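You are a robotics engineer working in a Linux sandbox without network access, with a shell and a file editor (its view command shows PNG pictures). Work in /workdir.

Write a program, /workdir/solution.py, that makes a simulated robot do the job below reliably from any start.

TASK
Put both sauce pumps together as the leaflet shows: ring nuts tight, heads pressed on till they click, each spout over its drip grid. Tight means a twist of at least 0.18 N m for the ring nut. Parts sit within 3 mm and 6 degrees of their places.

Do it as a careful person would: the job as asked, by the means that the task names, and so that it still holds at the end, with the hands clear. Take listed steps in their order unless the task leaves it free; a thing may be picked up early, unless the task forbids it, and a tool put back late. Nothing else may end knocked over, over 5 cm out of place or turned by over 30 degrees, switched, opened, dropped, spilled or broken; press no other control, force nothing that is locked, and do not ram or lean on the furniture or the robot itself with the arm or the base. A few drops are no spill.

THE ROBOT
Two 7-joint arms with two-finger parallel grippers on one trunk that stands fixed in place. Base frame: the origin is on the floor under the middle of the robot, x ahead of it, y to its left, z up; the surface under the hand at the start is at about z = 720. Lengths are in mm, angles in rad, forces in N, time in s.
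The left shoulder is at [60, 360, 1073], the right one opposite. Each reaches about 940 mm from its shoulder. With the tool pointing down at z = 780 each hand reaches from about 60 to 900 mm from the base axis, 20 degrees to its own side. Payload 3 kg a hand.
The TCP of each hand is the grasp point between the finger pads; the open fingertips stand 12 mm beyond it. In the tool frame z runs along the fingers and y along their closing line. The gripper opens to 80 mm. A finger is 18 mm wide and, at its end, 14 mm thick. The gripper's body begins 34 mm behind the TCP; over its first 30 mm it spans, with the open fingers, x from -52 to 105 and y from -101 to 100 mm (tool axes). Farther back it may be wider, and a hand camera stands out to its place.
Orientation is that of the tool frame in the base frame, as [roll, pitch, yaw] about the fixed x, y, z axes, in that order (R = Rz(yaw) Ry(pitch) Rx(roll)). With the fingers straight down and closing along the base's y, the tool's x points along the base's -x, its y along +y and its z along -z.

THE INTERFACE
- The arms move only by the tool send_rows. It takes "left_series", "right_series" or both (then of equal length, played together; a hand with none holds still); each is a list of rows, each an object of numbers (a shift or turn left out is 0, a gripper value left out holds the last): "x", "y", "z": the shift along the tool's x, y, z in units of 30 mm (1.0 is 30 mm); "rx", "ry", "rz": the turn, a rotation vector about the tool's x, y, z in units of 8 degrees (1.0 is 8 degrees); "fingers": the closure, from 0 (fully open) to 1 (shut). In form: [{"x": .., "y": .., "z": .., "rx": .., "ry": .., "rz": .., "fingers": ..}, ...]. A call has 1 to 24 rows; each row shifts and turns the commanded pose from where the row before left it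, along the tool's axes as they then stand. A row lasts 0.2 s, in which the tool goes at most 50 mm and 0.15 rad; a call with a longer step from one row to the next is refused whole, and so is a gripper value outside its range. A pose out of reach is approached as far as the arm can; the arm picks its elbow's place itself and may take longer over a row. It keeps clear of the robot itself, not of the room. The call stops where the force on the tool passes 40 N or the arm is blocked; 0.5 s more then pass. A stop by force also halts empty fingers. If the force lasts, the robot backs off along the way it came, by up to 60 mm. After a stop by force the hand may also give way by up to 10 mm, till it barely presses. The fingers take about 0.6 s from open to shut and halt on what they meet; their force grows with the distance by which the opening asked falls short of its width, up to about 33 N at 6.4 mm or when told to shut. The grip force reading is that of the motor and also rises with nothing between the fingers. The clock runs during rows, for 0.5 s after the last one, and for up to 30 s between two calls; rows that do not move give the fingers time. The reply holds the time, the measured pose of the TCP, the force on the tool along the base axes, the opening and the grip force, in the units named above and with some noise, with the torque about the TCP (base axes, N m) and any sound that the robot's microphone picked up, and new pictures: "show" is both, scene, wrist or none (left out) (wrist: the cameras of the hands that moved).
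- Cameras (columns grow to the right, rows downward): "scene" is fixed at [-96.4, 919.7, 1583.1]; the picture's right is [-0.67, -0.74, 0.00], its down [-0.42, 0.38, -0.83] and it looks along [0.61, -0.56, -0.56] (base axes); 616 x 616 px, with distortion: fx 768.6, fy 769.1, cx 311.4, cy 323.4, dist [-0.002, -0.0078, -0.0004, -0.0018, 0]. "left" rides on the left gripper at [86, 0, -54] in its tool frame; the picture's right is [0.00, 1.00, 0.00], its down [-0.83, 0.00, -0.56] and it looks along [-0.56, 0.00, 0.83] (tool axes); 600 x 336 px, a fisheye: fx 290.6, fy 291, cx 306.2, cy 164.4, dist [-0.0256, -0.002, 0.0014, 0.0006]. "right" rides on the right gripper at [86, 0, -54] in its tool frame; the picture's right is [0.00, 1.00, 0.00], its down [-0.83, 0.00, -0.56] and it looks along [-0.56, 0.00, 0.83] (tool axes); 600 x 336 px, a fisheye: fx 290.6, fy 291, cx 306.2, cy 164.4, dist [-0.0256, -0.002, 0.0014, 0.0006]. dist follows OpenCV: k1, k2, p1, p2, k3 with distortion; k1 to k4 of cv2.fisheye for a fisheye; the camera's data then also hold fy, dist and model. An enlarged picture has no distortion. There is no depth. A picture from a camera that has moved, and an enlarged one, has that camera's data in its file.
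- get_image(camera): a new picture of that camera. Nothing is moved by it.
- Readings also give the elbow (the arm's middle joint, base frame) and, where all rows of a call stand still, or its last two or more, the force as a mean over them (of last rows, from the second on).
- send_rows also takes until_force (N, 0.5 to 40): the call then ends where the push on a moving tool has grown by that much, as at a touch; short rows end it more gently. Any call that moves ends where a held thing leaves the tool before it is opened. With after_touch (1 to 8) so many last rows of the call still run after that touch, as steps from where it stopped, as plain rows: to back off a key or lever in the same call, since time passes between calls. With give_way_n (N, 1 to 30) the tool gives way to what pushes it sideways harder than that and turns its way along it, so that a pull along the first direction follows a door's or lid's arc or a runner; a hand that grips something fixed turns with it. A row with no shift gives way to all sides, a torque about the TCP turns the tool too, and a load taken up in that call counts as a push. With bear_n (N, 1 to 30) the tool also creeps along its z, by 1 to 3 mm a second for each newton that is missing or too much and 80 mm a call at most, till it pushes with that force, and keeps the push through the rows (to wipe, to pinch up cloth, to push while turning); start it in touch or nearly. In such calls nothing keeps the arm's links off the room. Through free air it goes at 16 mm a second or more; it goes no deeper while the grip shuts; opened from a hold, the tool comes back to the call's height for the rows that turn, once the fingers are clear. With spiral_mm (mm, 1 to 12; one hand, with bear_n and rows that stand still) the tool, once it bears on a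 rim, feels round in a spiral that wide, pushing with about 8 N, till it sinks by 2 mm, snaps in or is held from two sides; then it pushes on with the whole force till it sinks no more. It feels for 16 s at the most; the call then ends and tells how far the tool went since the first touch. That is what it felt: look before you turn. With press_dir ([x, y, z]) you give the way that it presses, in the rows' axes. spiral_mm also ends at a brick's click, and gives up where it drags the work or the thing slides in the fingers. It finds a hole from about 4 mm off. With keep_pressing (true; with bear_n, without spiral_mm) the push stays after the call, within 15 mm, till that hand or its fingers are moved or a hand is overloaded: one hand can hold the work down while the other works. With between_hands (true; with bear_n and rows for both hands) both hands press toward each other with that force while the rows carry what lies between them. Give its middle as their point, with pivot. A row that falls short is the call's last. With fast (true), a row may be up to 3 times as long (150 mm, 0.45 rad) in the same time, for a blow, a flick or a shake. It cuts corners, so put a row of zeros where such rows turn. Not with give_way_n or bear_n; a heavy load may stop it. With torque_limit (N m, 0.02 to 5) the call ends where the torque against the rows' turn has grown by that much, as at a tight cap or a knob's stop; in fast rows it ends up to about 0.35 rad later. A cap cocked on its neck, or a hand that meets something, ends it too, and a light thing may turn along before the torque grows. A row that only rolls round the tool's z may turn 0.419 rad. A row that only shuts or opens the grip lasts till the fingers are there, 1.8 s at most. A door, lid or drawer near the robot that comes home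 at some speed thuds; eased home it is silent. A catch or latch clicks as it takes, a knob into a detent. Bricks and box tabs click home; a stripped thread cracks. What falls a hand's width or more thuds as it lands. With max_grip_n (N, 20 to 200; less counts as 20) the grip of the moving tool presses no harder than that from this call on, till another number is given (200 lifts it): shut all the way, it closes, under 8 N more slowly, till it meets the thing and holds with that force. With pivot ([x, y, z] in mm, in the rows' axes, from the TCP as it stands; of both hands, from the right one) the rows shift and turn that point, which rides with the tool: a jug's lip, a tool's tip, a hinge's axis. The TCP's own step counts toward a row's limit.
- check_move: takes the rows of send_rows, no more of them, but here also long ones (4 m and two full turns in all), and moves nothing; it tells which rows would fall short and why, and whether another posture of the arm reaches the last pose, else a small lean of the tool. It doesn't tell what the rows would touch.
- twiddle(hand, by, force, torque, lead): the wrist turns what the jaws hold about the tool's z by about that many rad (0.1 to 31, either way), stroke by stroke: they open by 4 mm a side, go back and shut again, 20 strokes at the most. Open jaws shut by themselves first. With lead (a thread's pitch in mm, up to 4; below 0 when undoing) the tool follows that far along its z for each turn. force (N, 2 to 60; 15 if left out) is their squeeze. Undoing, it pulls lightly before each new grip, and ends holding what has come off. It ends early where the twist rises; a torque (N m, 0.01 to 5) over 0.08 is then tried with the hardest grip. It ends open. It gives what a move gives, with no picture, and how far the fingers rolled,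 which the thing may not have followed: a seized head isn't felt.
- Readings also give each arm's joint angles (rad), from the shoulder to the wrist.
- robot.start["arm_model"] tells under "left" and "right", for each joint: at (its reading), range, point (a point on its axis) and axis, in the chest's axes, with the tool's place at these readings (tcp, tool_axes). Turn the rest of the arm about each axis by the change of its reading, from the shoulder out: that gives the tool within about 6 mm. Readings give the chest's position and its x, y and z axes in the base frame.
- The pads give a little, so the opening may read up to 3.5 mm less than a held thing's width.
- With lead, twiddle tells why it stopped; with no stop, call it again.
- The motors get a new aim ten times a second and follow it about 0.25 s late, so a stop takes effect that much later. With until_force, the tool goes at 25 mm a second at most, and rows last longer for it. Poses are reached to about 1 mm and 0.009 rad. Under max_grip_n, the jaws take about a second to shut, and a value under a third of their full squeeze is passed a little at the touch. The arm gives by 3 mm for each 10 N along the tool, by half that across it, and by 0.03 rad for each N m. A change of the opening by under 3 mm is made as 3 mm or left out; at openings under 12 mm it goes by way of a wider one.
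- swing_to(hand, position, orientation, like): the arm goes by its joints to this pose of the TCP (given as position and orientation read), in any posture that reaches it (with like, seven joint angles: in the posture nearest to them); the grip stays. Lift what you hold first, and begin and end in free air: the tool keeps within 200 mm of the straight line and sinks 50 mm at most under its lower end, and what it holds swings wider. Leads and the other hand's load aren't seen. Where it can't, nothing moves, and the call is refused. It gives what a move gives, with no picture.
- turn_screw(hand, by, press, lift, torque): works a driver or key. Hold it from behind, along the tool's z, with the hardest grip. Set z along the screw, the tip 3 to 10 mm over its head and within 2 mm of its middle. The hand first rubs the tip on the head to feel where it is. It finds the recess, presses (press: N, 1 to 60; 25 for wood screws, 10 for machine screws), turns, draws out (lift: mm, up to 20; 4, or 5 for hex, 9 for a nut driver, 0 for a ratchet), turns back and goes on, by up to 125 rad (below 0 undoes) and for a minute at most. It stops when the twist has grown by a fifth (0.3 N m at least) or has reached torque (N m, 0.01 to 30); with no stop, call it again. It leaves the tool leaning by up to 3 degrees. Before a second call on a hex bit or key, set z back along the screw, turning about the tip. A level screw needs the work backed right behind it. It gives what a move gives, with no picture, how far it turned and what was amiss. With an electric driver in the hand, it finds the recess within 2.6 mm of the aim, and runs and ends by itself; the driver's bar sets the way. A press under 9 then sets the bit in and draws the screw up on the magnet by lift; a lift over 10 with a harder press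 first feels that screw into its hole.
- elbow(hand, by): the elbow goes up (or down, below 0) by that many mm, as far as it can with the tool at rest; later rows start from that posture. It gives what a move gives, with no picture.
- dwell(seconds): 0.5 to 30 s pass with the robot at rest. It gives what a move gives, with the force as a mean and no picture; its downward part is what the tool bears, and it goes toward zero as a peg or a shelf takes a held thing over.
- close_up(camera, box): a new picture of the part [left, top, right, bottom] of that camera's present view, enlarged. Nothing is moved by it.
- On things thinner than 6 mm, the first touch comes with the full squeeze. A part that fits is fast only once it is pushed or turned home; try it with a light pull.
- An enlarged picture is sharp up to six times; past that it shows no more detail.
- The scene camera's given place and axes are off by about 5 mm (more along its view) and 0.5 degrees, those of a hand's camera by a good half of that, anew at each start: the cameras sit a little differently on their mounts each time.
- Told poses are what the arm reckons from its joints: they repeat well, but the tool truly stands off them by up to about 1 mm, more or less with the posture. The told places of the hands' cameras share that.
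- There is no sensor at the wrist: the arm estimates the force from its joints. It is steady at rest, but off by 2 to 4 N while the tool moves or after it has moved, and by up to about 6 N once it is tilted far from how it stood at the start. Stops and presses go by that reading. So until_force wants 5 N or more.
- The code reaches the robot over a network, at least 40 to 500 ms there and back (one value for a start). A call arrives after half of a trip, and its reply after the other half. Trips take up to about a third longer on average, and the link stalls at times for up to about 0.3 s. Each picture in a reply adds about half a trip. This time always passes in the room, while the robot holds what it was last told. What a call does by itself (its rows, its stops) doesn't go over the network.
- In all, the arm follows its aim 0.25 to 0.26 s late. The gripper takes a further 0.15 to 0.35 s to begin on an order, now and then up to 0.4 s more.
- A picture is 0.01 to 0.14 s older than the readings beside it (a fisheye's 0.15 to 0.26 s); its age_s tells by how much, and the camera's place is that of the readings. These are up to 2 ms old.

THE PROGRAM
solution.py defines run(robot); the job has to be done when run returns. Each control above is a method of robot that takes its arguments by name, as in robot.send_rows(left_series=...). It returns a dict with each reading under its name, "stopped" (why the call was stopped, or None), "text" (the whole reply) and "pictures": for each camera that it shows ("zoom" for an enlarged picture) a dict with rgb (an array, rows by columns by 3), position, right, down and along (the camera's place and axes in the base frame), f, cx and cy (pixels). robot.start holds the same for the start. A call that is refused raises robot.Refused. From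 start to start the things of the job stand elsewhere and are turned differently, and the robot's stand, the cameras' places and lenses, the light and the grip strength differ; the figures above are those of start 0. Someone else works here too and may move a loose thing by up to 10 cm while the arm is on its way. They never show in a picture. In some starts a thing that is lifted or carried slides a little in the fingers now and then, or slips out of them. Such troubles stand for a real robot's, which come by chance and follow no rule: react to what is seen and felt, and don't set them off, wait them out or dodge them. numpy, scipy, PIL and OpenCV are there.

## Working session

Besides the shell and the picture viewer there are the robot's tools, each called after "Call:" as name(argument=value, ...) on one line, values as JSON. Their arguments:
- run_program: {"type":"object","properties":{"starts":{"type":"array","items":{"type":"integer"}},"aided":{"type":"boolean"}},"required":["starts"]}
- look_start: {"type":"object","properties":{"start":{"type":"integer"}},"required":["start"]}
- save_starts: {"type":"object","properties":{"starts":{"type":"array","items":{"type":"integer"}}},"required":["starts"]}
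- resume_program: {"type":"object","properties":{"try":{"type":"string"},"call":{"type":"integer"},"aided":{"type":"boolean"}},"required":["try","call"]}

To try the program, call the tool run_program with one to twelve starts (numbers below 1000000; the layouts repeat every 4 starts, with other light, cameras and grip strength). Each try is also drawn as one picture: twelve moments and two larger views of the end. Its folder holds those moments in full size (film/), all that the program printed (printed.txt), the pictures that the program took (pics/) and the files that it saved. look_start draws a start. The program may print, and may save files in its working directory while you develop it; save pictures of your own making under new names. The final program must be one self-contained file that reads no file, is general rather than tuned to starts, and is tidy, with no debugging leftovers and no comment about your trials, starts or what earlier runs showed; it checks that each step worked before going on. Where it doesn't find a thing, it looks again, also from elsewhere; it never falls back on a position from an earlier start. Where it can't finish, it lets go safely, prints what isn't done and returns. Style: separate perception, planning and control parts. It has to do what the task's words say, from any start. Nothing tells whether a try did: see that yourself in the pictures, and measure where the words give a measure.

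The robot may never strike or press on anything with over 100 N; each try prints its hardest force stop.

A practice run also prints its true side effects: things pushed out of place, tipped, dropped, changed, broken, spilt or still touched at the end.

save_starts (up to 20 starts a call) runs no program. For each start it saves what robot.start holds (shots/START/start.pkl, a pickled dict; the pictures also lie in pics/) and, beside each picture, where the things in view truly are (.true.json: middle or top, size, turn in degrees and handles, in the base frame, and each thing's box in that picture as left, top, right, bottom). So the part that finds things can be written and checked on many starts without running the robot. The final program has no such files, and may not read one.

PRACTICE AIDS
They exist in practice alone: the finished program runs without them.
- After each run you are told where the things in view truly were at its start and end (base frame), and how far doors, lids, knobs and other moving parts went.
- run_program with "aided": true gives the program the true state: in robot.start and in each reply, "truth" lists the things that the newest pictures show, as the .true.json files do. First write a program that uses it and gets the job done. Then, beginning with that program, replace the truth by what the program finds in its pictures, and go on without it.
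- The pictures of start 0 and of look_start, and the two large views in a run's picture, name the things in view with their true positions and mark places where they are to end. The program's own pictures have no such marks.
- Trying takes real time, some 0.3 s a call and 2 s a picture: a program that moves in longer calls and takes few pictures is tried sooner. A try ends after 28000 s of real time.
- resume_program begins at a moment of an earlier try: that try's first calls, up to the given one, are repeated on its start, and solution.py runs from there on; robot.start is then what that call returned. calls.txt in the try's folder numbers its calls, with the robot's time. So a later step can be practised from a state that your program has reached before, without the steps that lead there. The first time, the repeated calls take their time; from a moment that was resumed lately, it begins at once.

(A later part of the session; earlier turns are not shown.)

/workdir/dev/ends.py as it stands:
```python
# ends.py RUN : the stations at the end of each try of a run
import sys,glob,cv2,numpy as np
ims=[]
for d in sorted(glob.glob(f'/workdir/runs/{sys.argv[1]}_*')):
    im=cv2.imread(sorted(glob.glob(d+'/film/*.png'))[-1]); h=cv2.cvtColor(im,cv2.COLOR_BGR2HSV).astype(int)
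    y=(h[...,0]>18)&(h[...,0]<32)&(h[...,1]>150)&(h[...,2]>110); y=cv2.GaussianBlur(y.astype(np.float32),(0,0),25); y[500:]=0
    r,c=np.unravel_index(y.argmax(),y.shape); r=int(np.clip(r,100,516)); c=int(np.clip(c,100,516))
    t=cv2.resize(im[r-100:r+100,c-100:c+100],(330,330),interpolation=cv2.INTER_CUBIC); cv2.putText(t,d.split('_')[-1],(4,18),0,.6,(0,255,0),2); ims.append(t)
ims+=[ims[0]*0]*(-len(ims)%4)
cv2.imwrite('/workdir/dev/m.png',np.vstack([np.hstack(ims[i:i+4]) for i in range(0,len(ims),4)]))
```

View /workdir/dev/m.png

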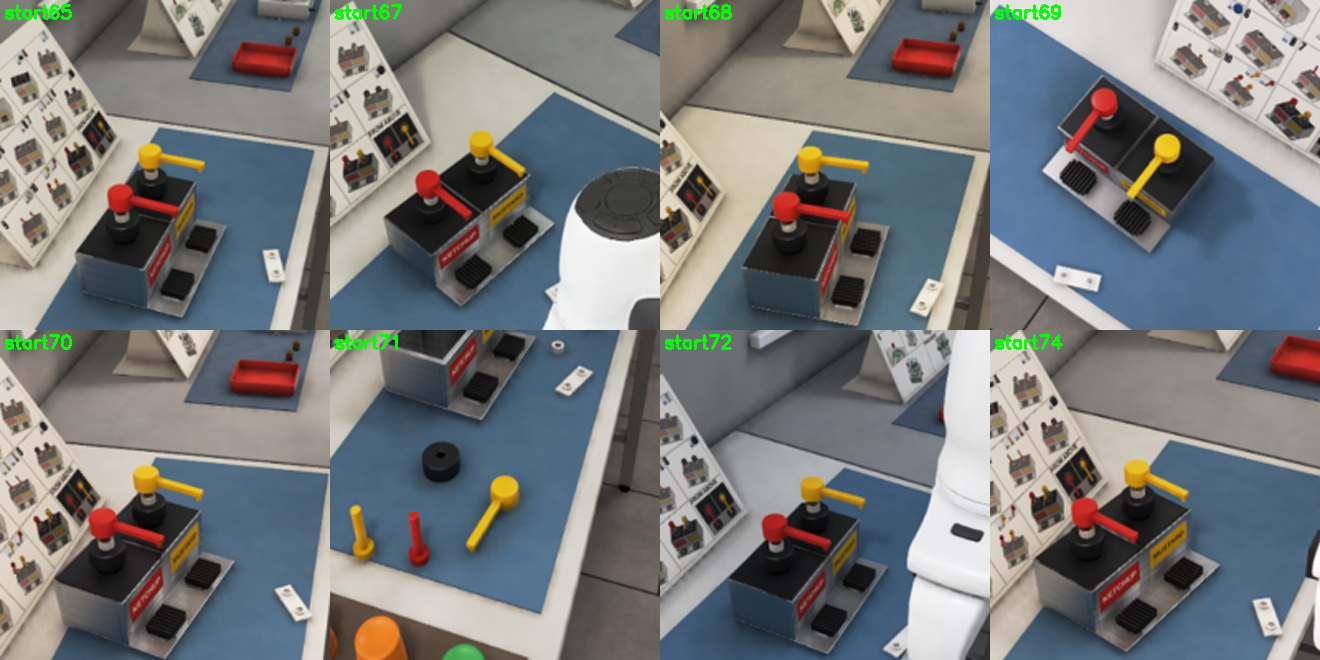

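Call:
run_program(starts=[73,75,76,77,78,79,80,82])

```text
start 73: the program ran to its end; ended at 1318 s after 953 calls; force stops 0; side effects: none; picture: runs/046_start73/film.png
truly, at the start (base frame, mm): sauce station middle [790.0, 208.0, 769.0], turned -94.0 degrees; drip grid middle [637.0, 274.0, 730.0], turned -101.0 degrees; pump lid middle [845.0, 405.0, 738.0], turned -87.0 degrees; pump barrel middle [945.0, 540.0, 766.0], turned -116.0 degrees; valve ball middle [586.0, 194.0, 738.0], turned -70.0 degrees; spring middle [789.0, -148.0, 748.0], turned -104.0 degrees; plunger middle [707.0, 564.0, 762.0], turned -64.0 degrees; portion collar middle [741.0, 28.0, 729.0], turned -104.0 degrees; drip grid middle [607.0, 67.0, 730.0], turned -87.0 degrees; pump lid middle [844.0, -31.0, 738.0], turned -72.0 degrees; pump barrel middle [868.0, -183.0, 769.0], turned -94.0 degrees; valve ball middle [602.0, 152.0, 738.0], turned -70.0 degrees; spring middle [703.0, -140.0, 748.0], turned -72.0 degrees; plunger middle [815.0, 535.0, 762.0], turned -101.0 degrees; portion collar middle [662.0, 57.0, 729.0], turned -104.0 degrees; ring nut middle [741.0, 411.0, 736.0], turned -81.0 degrees
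truly, at the end (base frame, mm): sauce station middle [790.0, 208.0, 769.0], turned -94.0 degrees; drip grid middle [736.0, 270.0, 738.0], turned -93.0 degrees; pump lid middle [823.0, 264.0, 823.0], turned -5.0 degrees; valve ball middle [815.0, 148.0, 769.0], turned 146.0 degrees; spring middle [816.0, 148.0, 791.0], turned -68.0 degrees; plunger middle [822.0, 264.0, 856.0], turned 32.0 degrees; portion collar middle [814.0, 148.0, 861.0], turned -168.0 degrees; drip grid middle [729.0, 155.0, 738.0], turned -93.0 degrees; pump lid middle [815.0, 148.0, 823.0], turned -94.0 degrees; pump barrel middle [823.0, 264.0, 805.0], turned -42.0 degrees; valve ball middle [823.0, 264.0, 769.0], turned -123.0 degrees; spring middle [824.0, 264.0, 791.0], turned -71.0 degrees; plunger middle [815.0, 148.0, 856.0], turned 40.0 degrees; portion collar middle [822.0, 264.0, 861.0], turned -138.0 degrees; ring nut middle [823.0, 264.0, 842.0], turned 106.0 degrees; pump head middle [784.0, 267.0, 894.0], turned -94.0 degrees
drip grid of the red pump: the drip grid slipped out of the fingers
head of the red pump: the red head slipped out of the fingers
Both pumps are put together.

start 75: the program ran to its end; ended at 1378 s after 967 calls; force stops 0; side effects: none; picture: runs/046_start75/film.png
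truly, at the start (base frame, mm): sauce station middle [816.0, 198.0, 769.0], turned -96.0 degrees; drip grid middle [641.0, 326.0, 730.0], turned -64.0 degrees; pump lid middle [881.0, 426.0, 738.0], turned -99.0 degrees; pump barrel middle [886.0, 535.0, 769.0], turned -103.0 degrees; valve ball middle [632.0, 204.0, 738.0], turned -110.0 degrees; spring middle [796.0, -148.0, 748.0], turned -65.0 degrees; plunger middle [734.0, 559.0, 762.0], turned -104.0 degrees; portion collar middle [740.0, -3.0, 729.0], turned -105.0 degrees; drip grid middle [611.0, 75.0, 730.0], turned -83.0 degrees; pump lid middle [871.0, -20.0, 738.0], turned -102.0 degrees; pump barrel middle [858.0, -142.0, 769.0], turned -61.0 degrees; valve ball middle [617.0, 163.0, 738.0], turned -110.0 degrees; spring middle [751.0, -177.0, 748.0], turned -85.0 degrees; plunger middle [802.0, 573.0, 762.0], turned -89.0 degrees; portion collar middle [673.0, 108.0, 729.0], turned -89.0 degrees; ring nut middle [764.0, 422.0, 736.0], turned -58.0 degrees
truly, at the end (base frame, mm): sauce station middle [816.0, 198.0, 769.0], turned -96.0 degrees; drip grid middle [752.0, 147.0, 738.0], turned -95.0 degrees; pump lid middle [851.0, 253.0, 823.0], turned 174.0 degrees; pump barrel middle [839.0, 138.0, 805.0], turned -119.0 degrees; valve ball middle [851.0, 253.0, 769.0], turned 178.0 degrees; spring middle [840.0, 138.0, 791.0], turned -61.0 degrees; plunger middle [850.0, 253.0, 856.0], turned -41.0 degrees; portion collar middle [838.0, 138.0, 861.0], turned -151.0 degrees; drip grid middle [765.0, 261.0, 738.0], turned -95.0 degrees; pump lid middle [839.0, 138.0, 823.0], turned 174.0 degrees; pump barrel middle [851.0, 253.0, 805.0], turned -28.0 degrees; valve ball middle [839.0, 138.0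, 769.0], turned -140.0 degrees; spring middle [852.0, 252.0, 791.0], turned -96.0 degrees; plunger middle [839.0, 138.0, 856.0], turned -34.0 degrees; portion collar middle [850.0, 253.0, 861.0], turned -104.0 degrees; ring nut middle [839.0, 138.0, 842.0], turned 134.0 degrees
drip grid of the yellow pump: the drip grid is not where it was
head of the yellow pump: the yellow head slipped out of the fingers
Both pumps are put together.

start 76: the program ran to its end; ended at 1135 s after 870 calls; force stops 0; side effects: none; picture: runs/046_start76/film.png
truly, at the start (base frame, mm): sauce station middle [767.0, 184.0, 769.0], turned -87.0 degrees; drip grid middle [618.0, 369.0, 730.0], turned -89.0 degrees; pump lid middle [864.0, 407.0, 738.0], turned -76.0 degrees; pump barrel middle [858.0, 547.0, 769.0], turned -106.0 degrees; valve ball middle [590.0, 227.0, 738.0], turned -100.0 degrees; spring middle [775.0, -67.0, 748.0], turned -104.0 degrees; plunger middle [733.0, 469.0, 762.0], turned -91.0 degrees; portion collar middle [755.0, 16.0, 729.0], turned -83.0 degrees; drip grid middle [617.0, 45.0, 730.0], turned -71.0 degrees; pump lid middle [866.0, -31.0, 738.0], turned -95.0 degrees; pump barrel middle [853.0, -172.0, 769.0], turned -101.0 degrees; valve ball middle [582.0, 184.0, 738.0], turned -100.0 degrees; spring middle [711.0, -128.0, 748.0], turned -108.0 degrees; plunger middle [796.0, 568.0, 762.0], turned -99.0 degrees; portion collar middle [715.0, 33.0, 729.0], turned -85.0 degrees; ring nut middle [714.0, 388.0, 736.0], turned -116.0 degrees
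truly, at the end (base frame, mm): sauce station middle [767.0, 184.0, 769.0], turned -87.0 degrees; drip grid middle [712.0, 122.0, 738.0], turned -88.0 degrees; pump lid middle [792.0, 244.0, 823.0], turned -87.0 degrees; pump barrel middle [799.0, 128.0, 805.0], turned -143.0 degrees; valve ball middle [799.0, 128.0, 769.0], turned -82.0 degrees; spring middle [799.0, 129.0, 791.0], turned 94.0 degrees; plunger middle [792.0, 244.0, 856.0], turned -90.0 degrees; portion collar middle [792.0, 245.0, 861.0], turned -129.0 degrees; drip grid middle [707.0, 239.0, 738.0], turned -86.0 degrees; pump lid middle [799.0, 128.0, 823.0], turned -88.0 degrees; pump barrel middle [792.0, 244.0, 805.0], turned -53.0 degrees; valve ball middle [792.0, 244.0, 769.0], turned 126.0 degrees; spring middle [793.0, 245.0, 791.0], turned 167.0 degrees; plunger middle [799.0, 128.0, 856.0], turned 29.0 degrees; portion collar middle [799.0, 128.0, 861.0], turned -112.0 degrees; ring nut middle [792.0, 244.0, 842.0], turned 72.0 degrees
drip grid of the yellow pump: the drip grid is not where it was
Both pumps are put together.

start 77: the program ran to its end; ended at 1277 s after 989 calls; force stops 0; side effects: none; picture: runs/046_start77/film.png
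truly, at the start (base frame, mm): sauce station middle [790.0, 208.0, 769.0], turned -94.0 degrees; drip grid middle [637.0, 274.0, 730.0], turned -101.0 degrees; pump lid middle [845.0, 405.0, 738.0], turned -87.0 degrees; pump barrel middle [945.0, 540.0, 766.0], turned -116.0 degrees; valve ball middle [586.0, 194.0, 738.0], turned -70.0 degrees; spring middle [789.0, -148.0, 748.0], turned -104.0 degrees; plunger middle [707.0, 564.0, 762.0], turned -64.0 degrees; portion collar middle [741.0, 28.0, 729.0], turned -104.0 degrees; drip grid middle [607.0, 67.0, 730.0], turned -87.0 degrees; pump lid middle [844.0, -31.0, 738.0], turned -72.0 degrees; pump barrel middle [868.0, -183.0, 769.0], turned -94.0 degrees; valve ball middle [602.0, 152.0, 738.0], turned -70.0 degrees; spring middle [703.0, -140.0, 748.0], turned -72.0 degrees; plunger middle [815.0, 535.0, 762.0], turned -101.0 degrees; portion collar middle [662.0, 57.0, 729.0], turned -104.0 degrees; ring nut middle [741.0, 411.0, 736.0], turned -81.0 degrees
truly, at the end (base frame, mm): sauce station middle [790.0, 208.0, 769.0], turned -94.0 degrees; drip grid middle [728.0, 155.0, 738.0], turned -93.0 degrees; pump lid middle [822.0, 264.0, 823.0], turned -4.0 degrees; pump barrel middle [815.0, 148.0, 805.0], turned -136.0 degrees; valve ball middle [815.0, 148.0, 769.0], turned -80.0 degrees; spring middle [816.0, 148.0, 791.0], turned -77.0 degrees; plunger middle [822.0, 264.0, 856.0], turned -20.0 degrees; portion collar middle [815.0, 149.0, 861.0], turned -168.0 degrees; drip grid middle [737.0, 270.0, 738.0], turned -94.0 degrees; pump lid middle [815.0, 149.0, 823.0], turned -94.0 degrees; pump barrel middle [823.0, 264.0, 805.0], turned -43.0 degrees; valve ball middle [823.0, 264.0,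 769.0], turned -162.0 degrees; spring middle [823.0, 264.0, 791.0], turned -50.0 degrees; plunger middle [815.0, 149.0, 856.0], turned -110.0 degrees; portion collar middle [822.0, 264.0, 861.0], turned -136.0 degrees; ring nut middle [822.0, 264.0, 842.0], turned 108.0 degrees
lid of the red pump: the lid slipped out of the fingers
head of the yellow pump: the yellow head slipped out of the fingers
Both pumps are put together.

start 78: the program ran to its end; ended at 1570 s after 932 calls; force stops 0; side effects: none; picture: runs/046_start78/film.png
truly, at the start (base frame, mm): sauce station middle [820.0, 188.0, 769.0], turned -104.0 degrees; drip grid middle [598.0, 346.0, 730.0], turned -91.0 degrees; pump lid middle [890.0, 416.0, 738.0], turned -94.0 degrees; pump barrel middle [875.0, 562.0, 769.0], turned -89.0 degrees; valve ball middle [588.0, 192.0, 738.0], turned -56.0 degrees; spring middle [779.0, -140.0, 748.0], turned -113.0 degrees; plunger middle [785.0, 425.0, 762.0], turned -121.0 degrees; portion collar middle [779.0, 5.0, 729.0], turned -111.0 degrees; drip grid middle [620.0, 86.0, 730.0], turned -89.0 degrees; pump lid middle [879.0, -42.0, 738.0], turned -94.0 degrees; pump barrel middle [888.0, -143.0, 769.0], turned -125.0 degrees; valve ball middle [613.0, 155.0, 738.0], turned -56.0 degrees; spring middle [779.0, -188.0, 748.0], turned -98.0 degrees; plunger middle [746.0, 534.0, 762.0], turned -57.0 degrees; portion collar middle [731.0, 16.0, 729.0], turned -74.0 degrees; ring nut middle [700.0, 368.0, 736.0], turned -88.0 degrees
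truly, at the end (base frame, mm): sauce station middle [820.0, 188.0, 769.0], turned -104.0 degrees; drip grid middle [749.0, 146.0, 738.0], turned -105.0 degrees; pump lid middle [862.0, 236.0, 823.0], turned -105.0 degrees; pump barrel middle [833.0, 124.0, 805.0], turned -114.0 degrees; valve ball middle [833.0, 124.0, 769.0], turned -64.0 degrees; spring middle [834.0, 124.0, 791.0], turned -100.0 degrees; plunger middle [862.0, 237.0, 856.0], turned 102.0 degrees; portion collar middle [833.0, 124.0, 861.0], turned -134.0 degrees; drip grid middle [778.0, 259.0, 738.0], turned -104.0 degrees; pump lid middle [834.0, 124.0, 823.0], turned 75.0 degrees; pump barrel middle [862.0, 236.0, 805.0], turned -85.0 degrees; valve ball middle [862.0, 236.0, 769.0], turned -50.0 degrees; spring middle [863.0, 236.0, 791.0], turned -149.0 degrees; plunger middle [833.0, 124.0, 856.0], turned 44.0 degrees; portion collar middle [862.0, 237.0, 861.0], turned -109.0 degrees; ring nut middle [862.0, 236.0, 842.0], turned 57.0 degrees
Both pumps are put together.

start 79: the program ran to its end; ended at 1232 s after 920 calls; force stops 0; side effects: none; picture: runs/046_start79/film.png
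truly, at the start (base frame, mm): sauce station middle [816.0, 198.0, 769.0], turned -96.0 degrees; drip grid middle [641.0, 326.0, 730.0], turned -64.0 degrees; pump lid middle [881.0, 426.0, 738.0], turned -99.0 degrees; pump barrel middle [886.0, 535.0, 769.0], turned -103.0 degrees; valve ball middle [632.0, 204.0, 738.0], turned -110.0 degrees; spring middle [796.0, -148.0, 748.0], turned -65.0 degrees; plunger middle [734.0, 559.0, 762.0], turned -104.0 degrees; portion collar middle [740.0, -3.0, 729.0], turned -105.0 degrees; drip grid middle [611.0, 75.0, 730.0], turned -83.0 degrees; pump lid middle [871.0, -20.0, 738.0], turned -102.0 degrees; pump barrel middle [858.0, -142.0, 769.0], turned -61.0 degrees; valve ball middle [617.0, 163.0, 738.0], turned -110.0 degrees; spring middle [751.0, -177.0, 748.0], turned -85.0 degrees; plunger middle [802.0, 573.0, 762.0], turned -89.0 degrees; portion collar middle [673.0, 108.0, 729.0], turned -89.0 degrees; ring nut middle [764.0, 422.0, 736.0], turned -58.0 degrees
truly, at the end (base frame, mm): sauce station middle [816.0, 198.0, 769.0], turned -96.0 degrees; drip grid middle [752.0, 147.0, 738.0], turned -96.0 degrees; pump lid middle [851.0, 253.0, 823.0], turned 174.0 degrees; pump barrel middle [840.0, 138.0, 805.0], turned -119.0 degrees; valve ball middle [850.0, 253.0, 769.0], turned 178.0 degrees; spring middle [841.0, 138.0, 791.0], turned -60.0 degrees; plunger middle [850.0, 253.0, 856.0], turned 104.0 degrees; portion collar middle [838.0, 138.0, 861.0], turned -152.0 degrees; drip grid middle [765.0, 261.0, 738.0], turned -96.0 degrees; pump lid middle [840.0, 138.0, 823.0], turned 174.0 degrees; pump barrel middle [850.0, 253.0, 805.0], turned -28.0 degrees; valve ball middle [840.0, 138.0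, 769.0], turned -40.0 degrees; spring middle [851.0, 253.0, 791.0], turned -87.0 degrees; plunger middle [839.0, 138.0, 856.0], turned 53.0 degrees; portion collar middle [850.0, 253.0, 861.0], turned -93.0 degrees; ring nut middle [840.0, 138.0, 842.0], turned 134.0 degrees
Both pumps are put together.

start 80: the program ran to its end; ended at 1656 s after 1183 calls; force stops 0; side effects: none; picture: runs/046_start80/film.png
truly, at the start (base frame, mm): sauce station middle [767.0, 184.0, 769.0], turned -87.0 degrees; drip grid middle [618.0, 369.0, 730.0], turned -89.0 degrees; pump lid middle [864.0, 407.0, 738.0], turned -76.0 degrees; pump barrel middle [858.0, 547.0, 769.0], turned -106.0 degrees; valve ball middle [590.0, 227.0, 738.0], turned -100.0 degrees; spring middle [775.0, -67.0, 748.0], turned -104.0 degrees; plunger middle [733.0, 469.0, 762.0], turned -91.0 degrees; portion collar middle [755.0, 16.0, 729.0], turned -83.0 degrees; drip grid middle [617.0, 45.0, 730.0], turned -71.0 degrees; pump lid middle [866.0, -31.0, 738.0], turned -95.0 degrees; pump barrel middle [853.0, -172.0, 769.0], turned -101.0 degrees; valve ball middle [582.0, 184.0, 738.0], turned -100.0 degrees; spring middle [711.0, -128.0, 748.0], turned -108.0 degrees; plunger middle [796.0, 568.0, 762.0], turned -99.0 degrees; portion collar middle [715.0, 33.0, 729.0], turned -85.0 degrees; ring nut middle [714.0, 388.0, 736.0], turned -116.0 degrees
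truly, at the end (base frame, mm): sauce station middle [767.0, 184.0, 769.0], turned -87.0 degrees; drip grid middle [711.0, 123.0, 738.0], turned -87.0 degrees; pump lid middle [793.0, 243.0, 823.0], turned -88.0 degrees; pump barrel middle [799.0, 128.0, 805.0], turned -159.0 degrees; valve ball middle [799.0, 128.0, 769.0], turned -84.0 degrees; spring middle [798.0, 128.0, 791.0], turned -150.0 degrees; plunger middle [793.0, 243.0, 856.0], turned 70.0 degrees; portion collar middle [705.0, 187.0, 737.0], turned -88.0 degrees; drip grid middle [706.0, 239.0, 738.0], turned -87.0 degrees; pump lid middle [799.0, 127.0, 823.0], turned -88.0 degrees; pump barrel middle [793.0, 242.0, 805.0], turned -51.0 degrees; valve ball middle [793.0, 242.0, 769.0], turned -39.0 degrees; spring middle [794.0, 242.0, 791.0], turned -114.0 degrees; plunger middle [799.0, 128.0, 855.0], turned 134.0 degrees; portion collar middle [793.0, 243.0, 861.0], turned -7.0 degrees; ring nut middle [793.0, 243.0, 842.0], turned 67.0 degrees
drip grid of the yellow pump: the drip grid slipped out of the fingers
plunger of the red pump: the red plunger slipped out of the fingers
collar of the red pump: the portion collar slipped out of the fingers
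collar of the red pump: the portion collar slipped out of the fingers
collar of the yellow pump: there is no way to bring the portion collar to its place
collar of the yellow pump: there is no way to bring the portion collar to its place
collar of the yellow pump: no portion collar is to be seen
collar of the yellow pump: no portion collar is to be seen
collar of the yellow pump: no portion collar is to be seen
collar of the yellow pump: no portion collar is to be seen
collar of the yellow pump: no portion collar is to be seen
collar of the yellow pump: no portion collar is to be seen
collar of the yellow pump: no portion collar is to be seen
collar of the yellow pump: no portion collar is to be seen
Not done: collar of the yellow pump, head of the yellow pump.

start 82: the program ran to its end; ended at 1495 s after 939 calls; force stops 0; side effects: none; picture: runs/046_start82/film.png
truly, at the start (base frame, mm): sauce station middle [820.0, 188.0, 769.0], turned -104.0 degrees; drip grid middle [598.0, 346.0, 730.0], turned -91.0 degrees; pump lid middle [890.0, 416.0, 738.0], turned -94.0 degrees; pump barrel middle [875.0, 562.0, 769.0], turned -89.0 degrees; valve ball middle [588.0, 192.0, 738.0], turned -56.0 degrees; spring middle [779.0, -140.0, 748.0], turned -113.0 degrees; plunger middle [785.0, 425.0, 762.0], turned -121.0 degrees; portion collar middle [779.0, 5.0, 729.0], turned -111.0 degrees; drip grid middle [620.0, 86.0, 730.0], turned -89.0 degrees; pump lid middle [879.0, -42.0, 738.0], turned -94.0 degrees; pump barrel middle [888.0, -143.0, 769.0], turned -125.0 degrees; valve ball middle [613.0, 155.0, 738.0], turned -56.0 degrees; spring middle [779.0, -188.0, 748.0], turned -98.0 degrees; plunger middle [746.0, 534.0, 762.0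], turned -57.0 degrees; portion collar middle [731.0, 16.0, 729.0], turned -74.0 degrees; ring nut middle [700.0, 368.0, 736.0], turned -88.0 degrees
truly, at the end (base frame, mm): sauce station middle [820.0, 188.0, 769.0], turned -104.0 degrees; drip grid middle [749.0, 146.0, 738.0], turned -105.0 degrees; pump lid middle [862.0, 236.0, 823.0], turned -105.0 degrees; valve ball middle [834.0, 125.0, 769.0], turned 64.0 degrees; spring middle [834.0, 125.0, 791.0], turned -113.0 degrees; plunger middle [862.0, 236.0, 856.0], turned 139.0 degrees; portion collar middle [832.0, 124.0, 861.0], turned -134.0 degrees; drip grid middle [778.0, 259.0, 738.0], turned -105.0 degrees; pump lid middle [834.0, 124.0, 823.0], turned 75.0 degrees; pump barrel middle [862.0, 236.0, 805.0], turned -86.0 degrees; valve ball middle [862.0, 236.0, 769.0], turned -156.0 degrees; spring middle [863.0, 236.0, 791.0], turned -126.0 degrees; plunger middle [833.0, 124.0, 856.0], turned -53.0 degrees; portion collar middle [862.0, 236.0, 861.0], turned -97.0 degrees; ring nut middle [862.0, 236.0, 842.0], turned 38.0 degrees; pump head middle [826.0, 245.0, 895.0], turned -104.0 degrees
Both pumps are put together.
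```

```bash
cd /workdir; ls; ls -d tries/* 2>/dev/null | tail -12; wc -l solution.py src/*; python3 dev/ends.py 046
```

```text
dev
final_v1.py
final_v2.py
pics
runs
shots
solution.py
src
src_rub
src_v1
src_v10
src_v2
src_v3
src_v4
src_v5
src_v6
src_v7
src_v8
src_v9
start0
  2430 solution.py
   277 src/a_geometry.py
   184 src/b_models.py
   234 src/c_vision.py
   452 src/d_scene.py
   574 src/e_planning.py
   192 src/f_control.py
   237 src/g_bench.py
   304 src/h_job.py
  4884 total
```

View /workdir/dev/m.png

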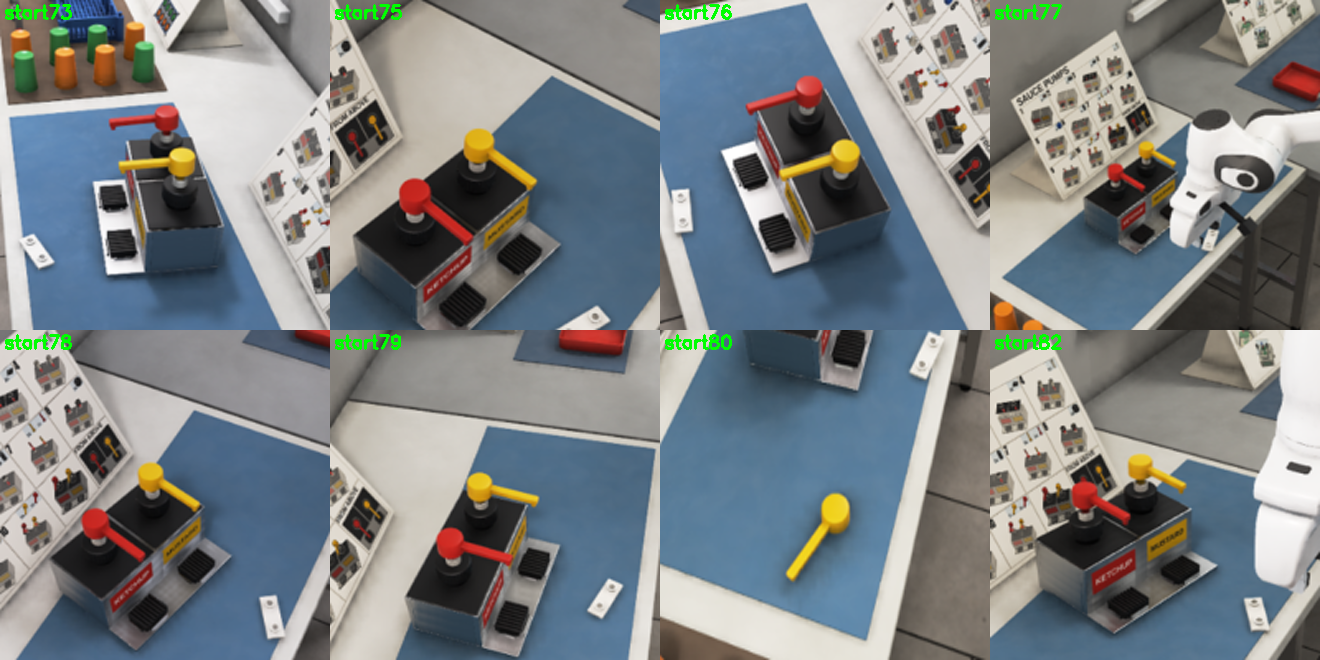

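```bash
cd /workdir; ls runs | tail -20; ls runs/046_start80; cat runs/046_start80/printed.txt
```

```text
041_start11
042_start8
043_start65
043_start67
043_start68
043_start69
043_start70
043_start71
043_start72
043_start74
044_start71
045_start71
046_start73
046_start75
046_start76
046_start77
046_start78
046_start79
046_start80
046_start82
calls.txt
film
film.png
pics
printed.txt
solution.py
drip grid of the yellow pump: the drip grid slipped out of the fingers
plunger of the red pump: the red plunger slipped out of the fingers
collar of the red pump: the portion collar slipped out of the fingers
collar of the red pump: the portion collar slipped out of the fingers
collar of the yellow pump: there is no way to bring the portion collar to its place
collar of the yellow pump: there is no way to bring the portion collar to its place
collar of the yellow pump: no portion collar is to be seen
collar of the yellow pump: no portion collar is to be seen
collar of the yellow pump: no portion collar is to be seen
collar of the yellow pump: no portion collar is to be seen
collar of the yellow pump: no portion collar is to be seen
collar of the yellow pump: no portion collar is to be seen
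collar of the yellow pump: no portion collar is to be seen
collar of the yellow pump: no portion collar is to be seen
Not done: collar of the yellow pump, head of the yellow pump.
```

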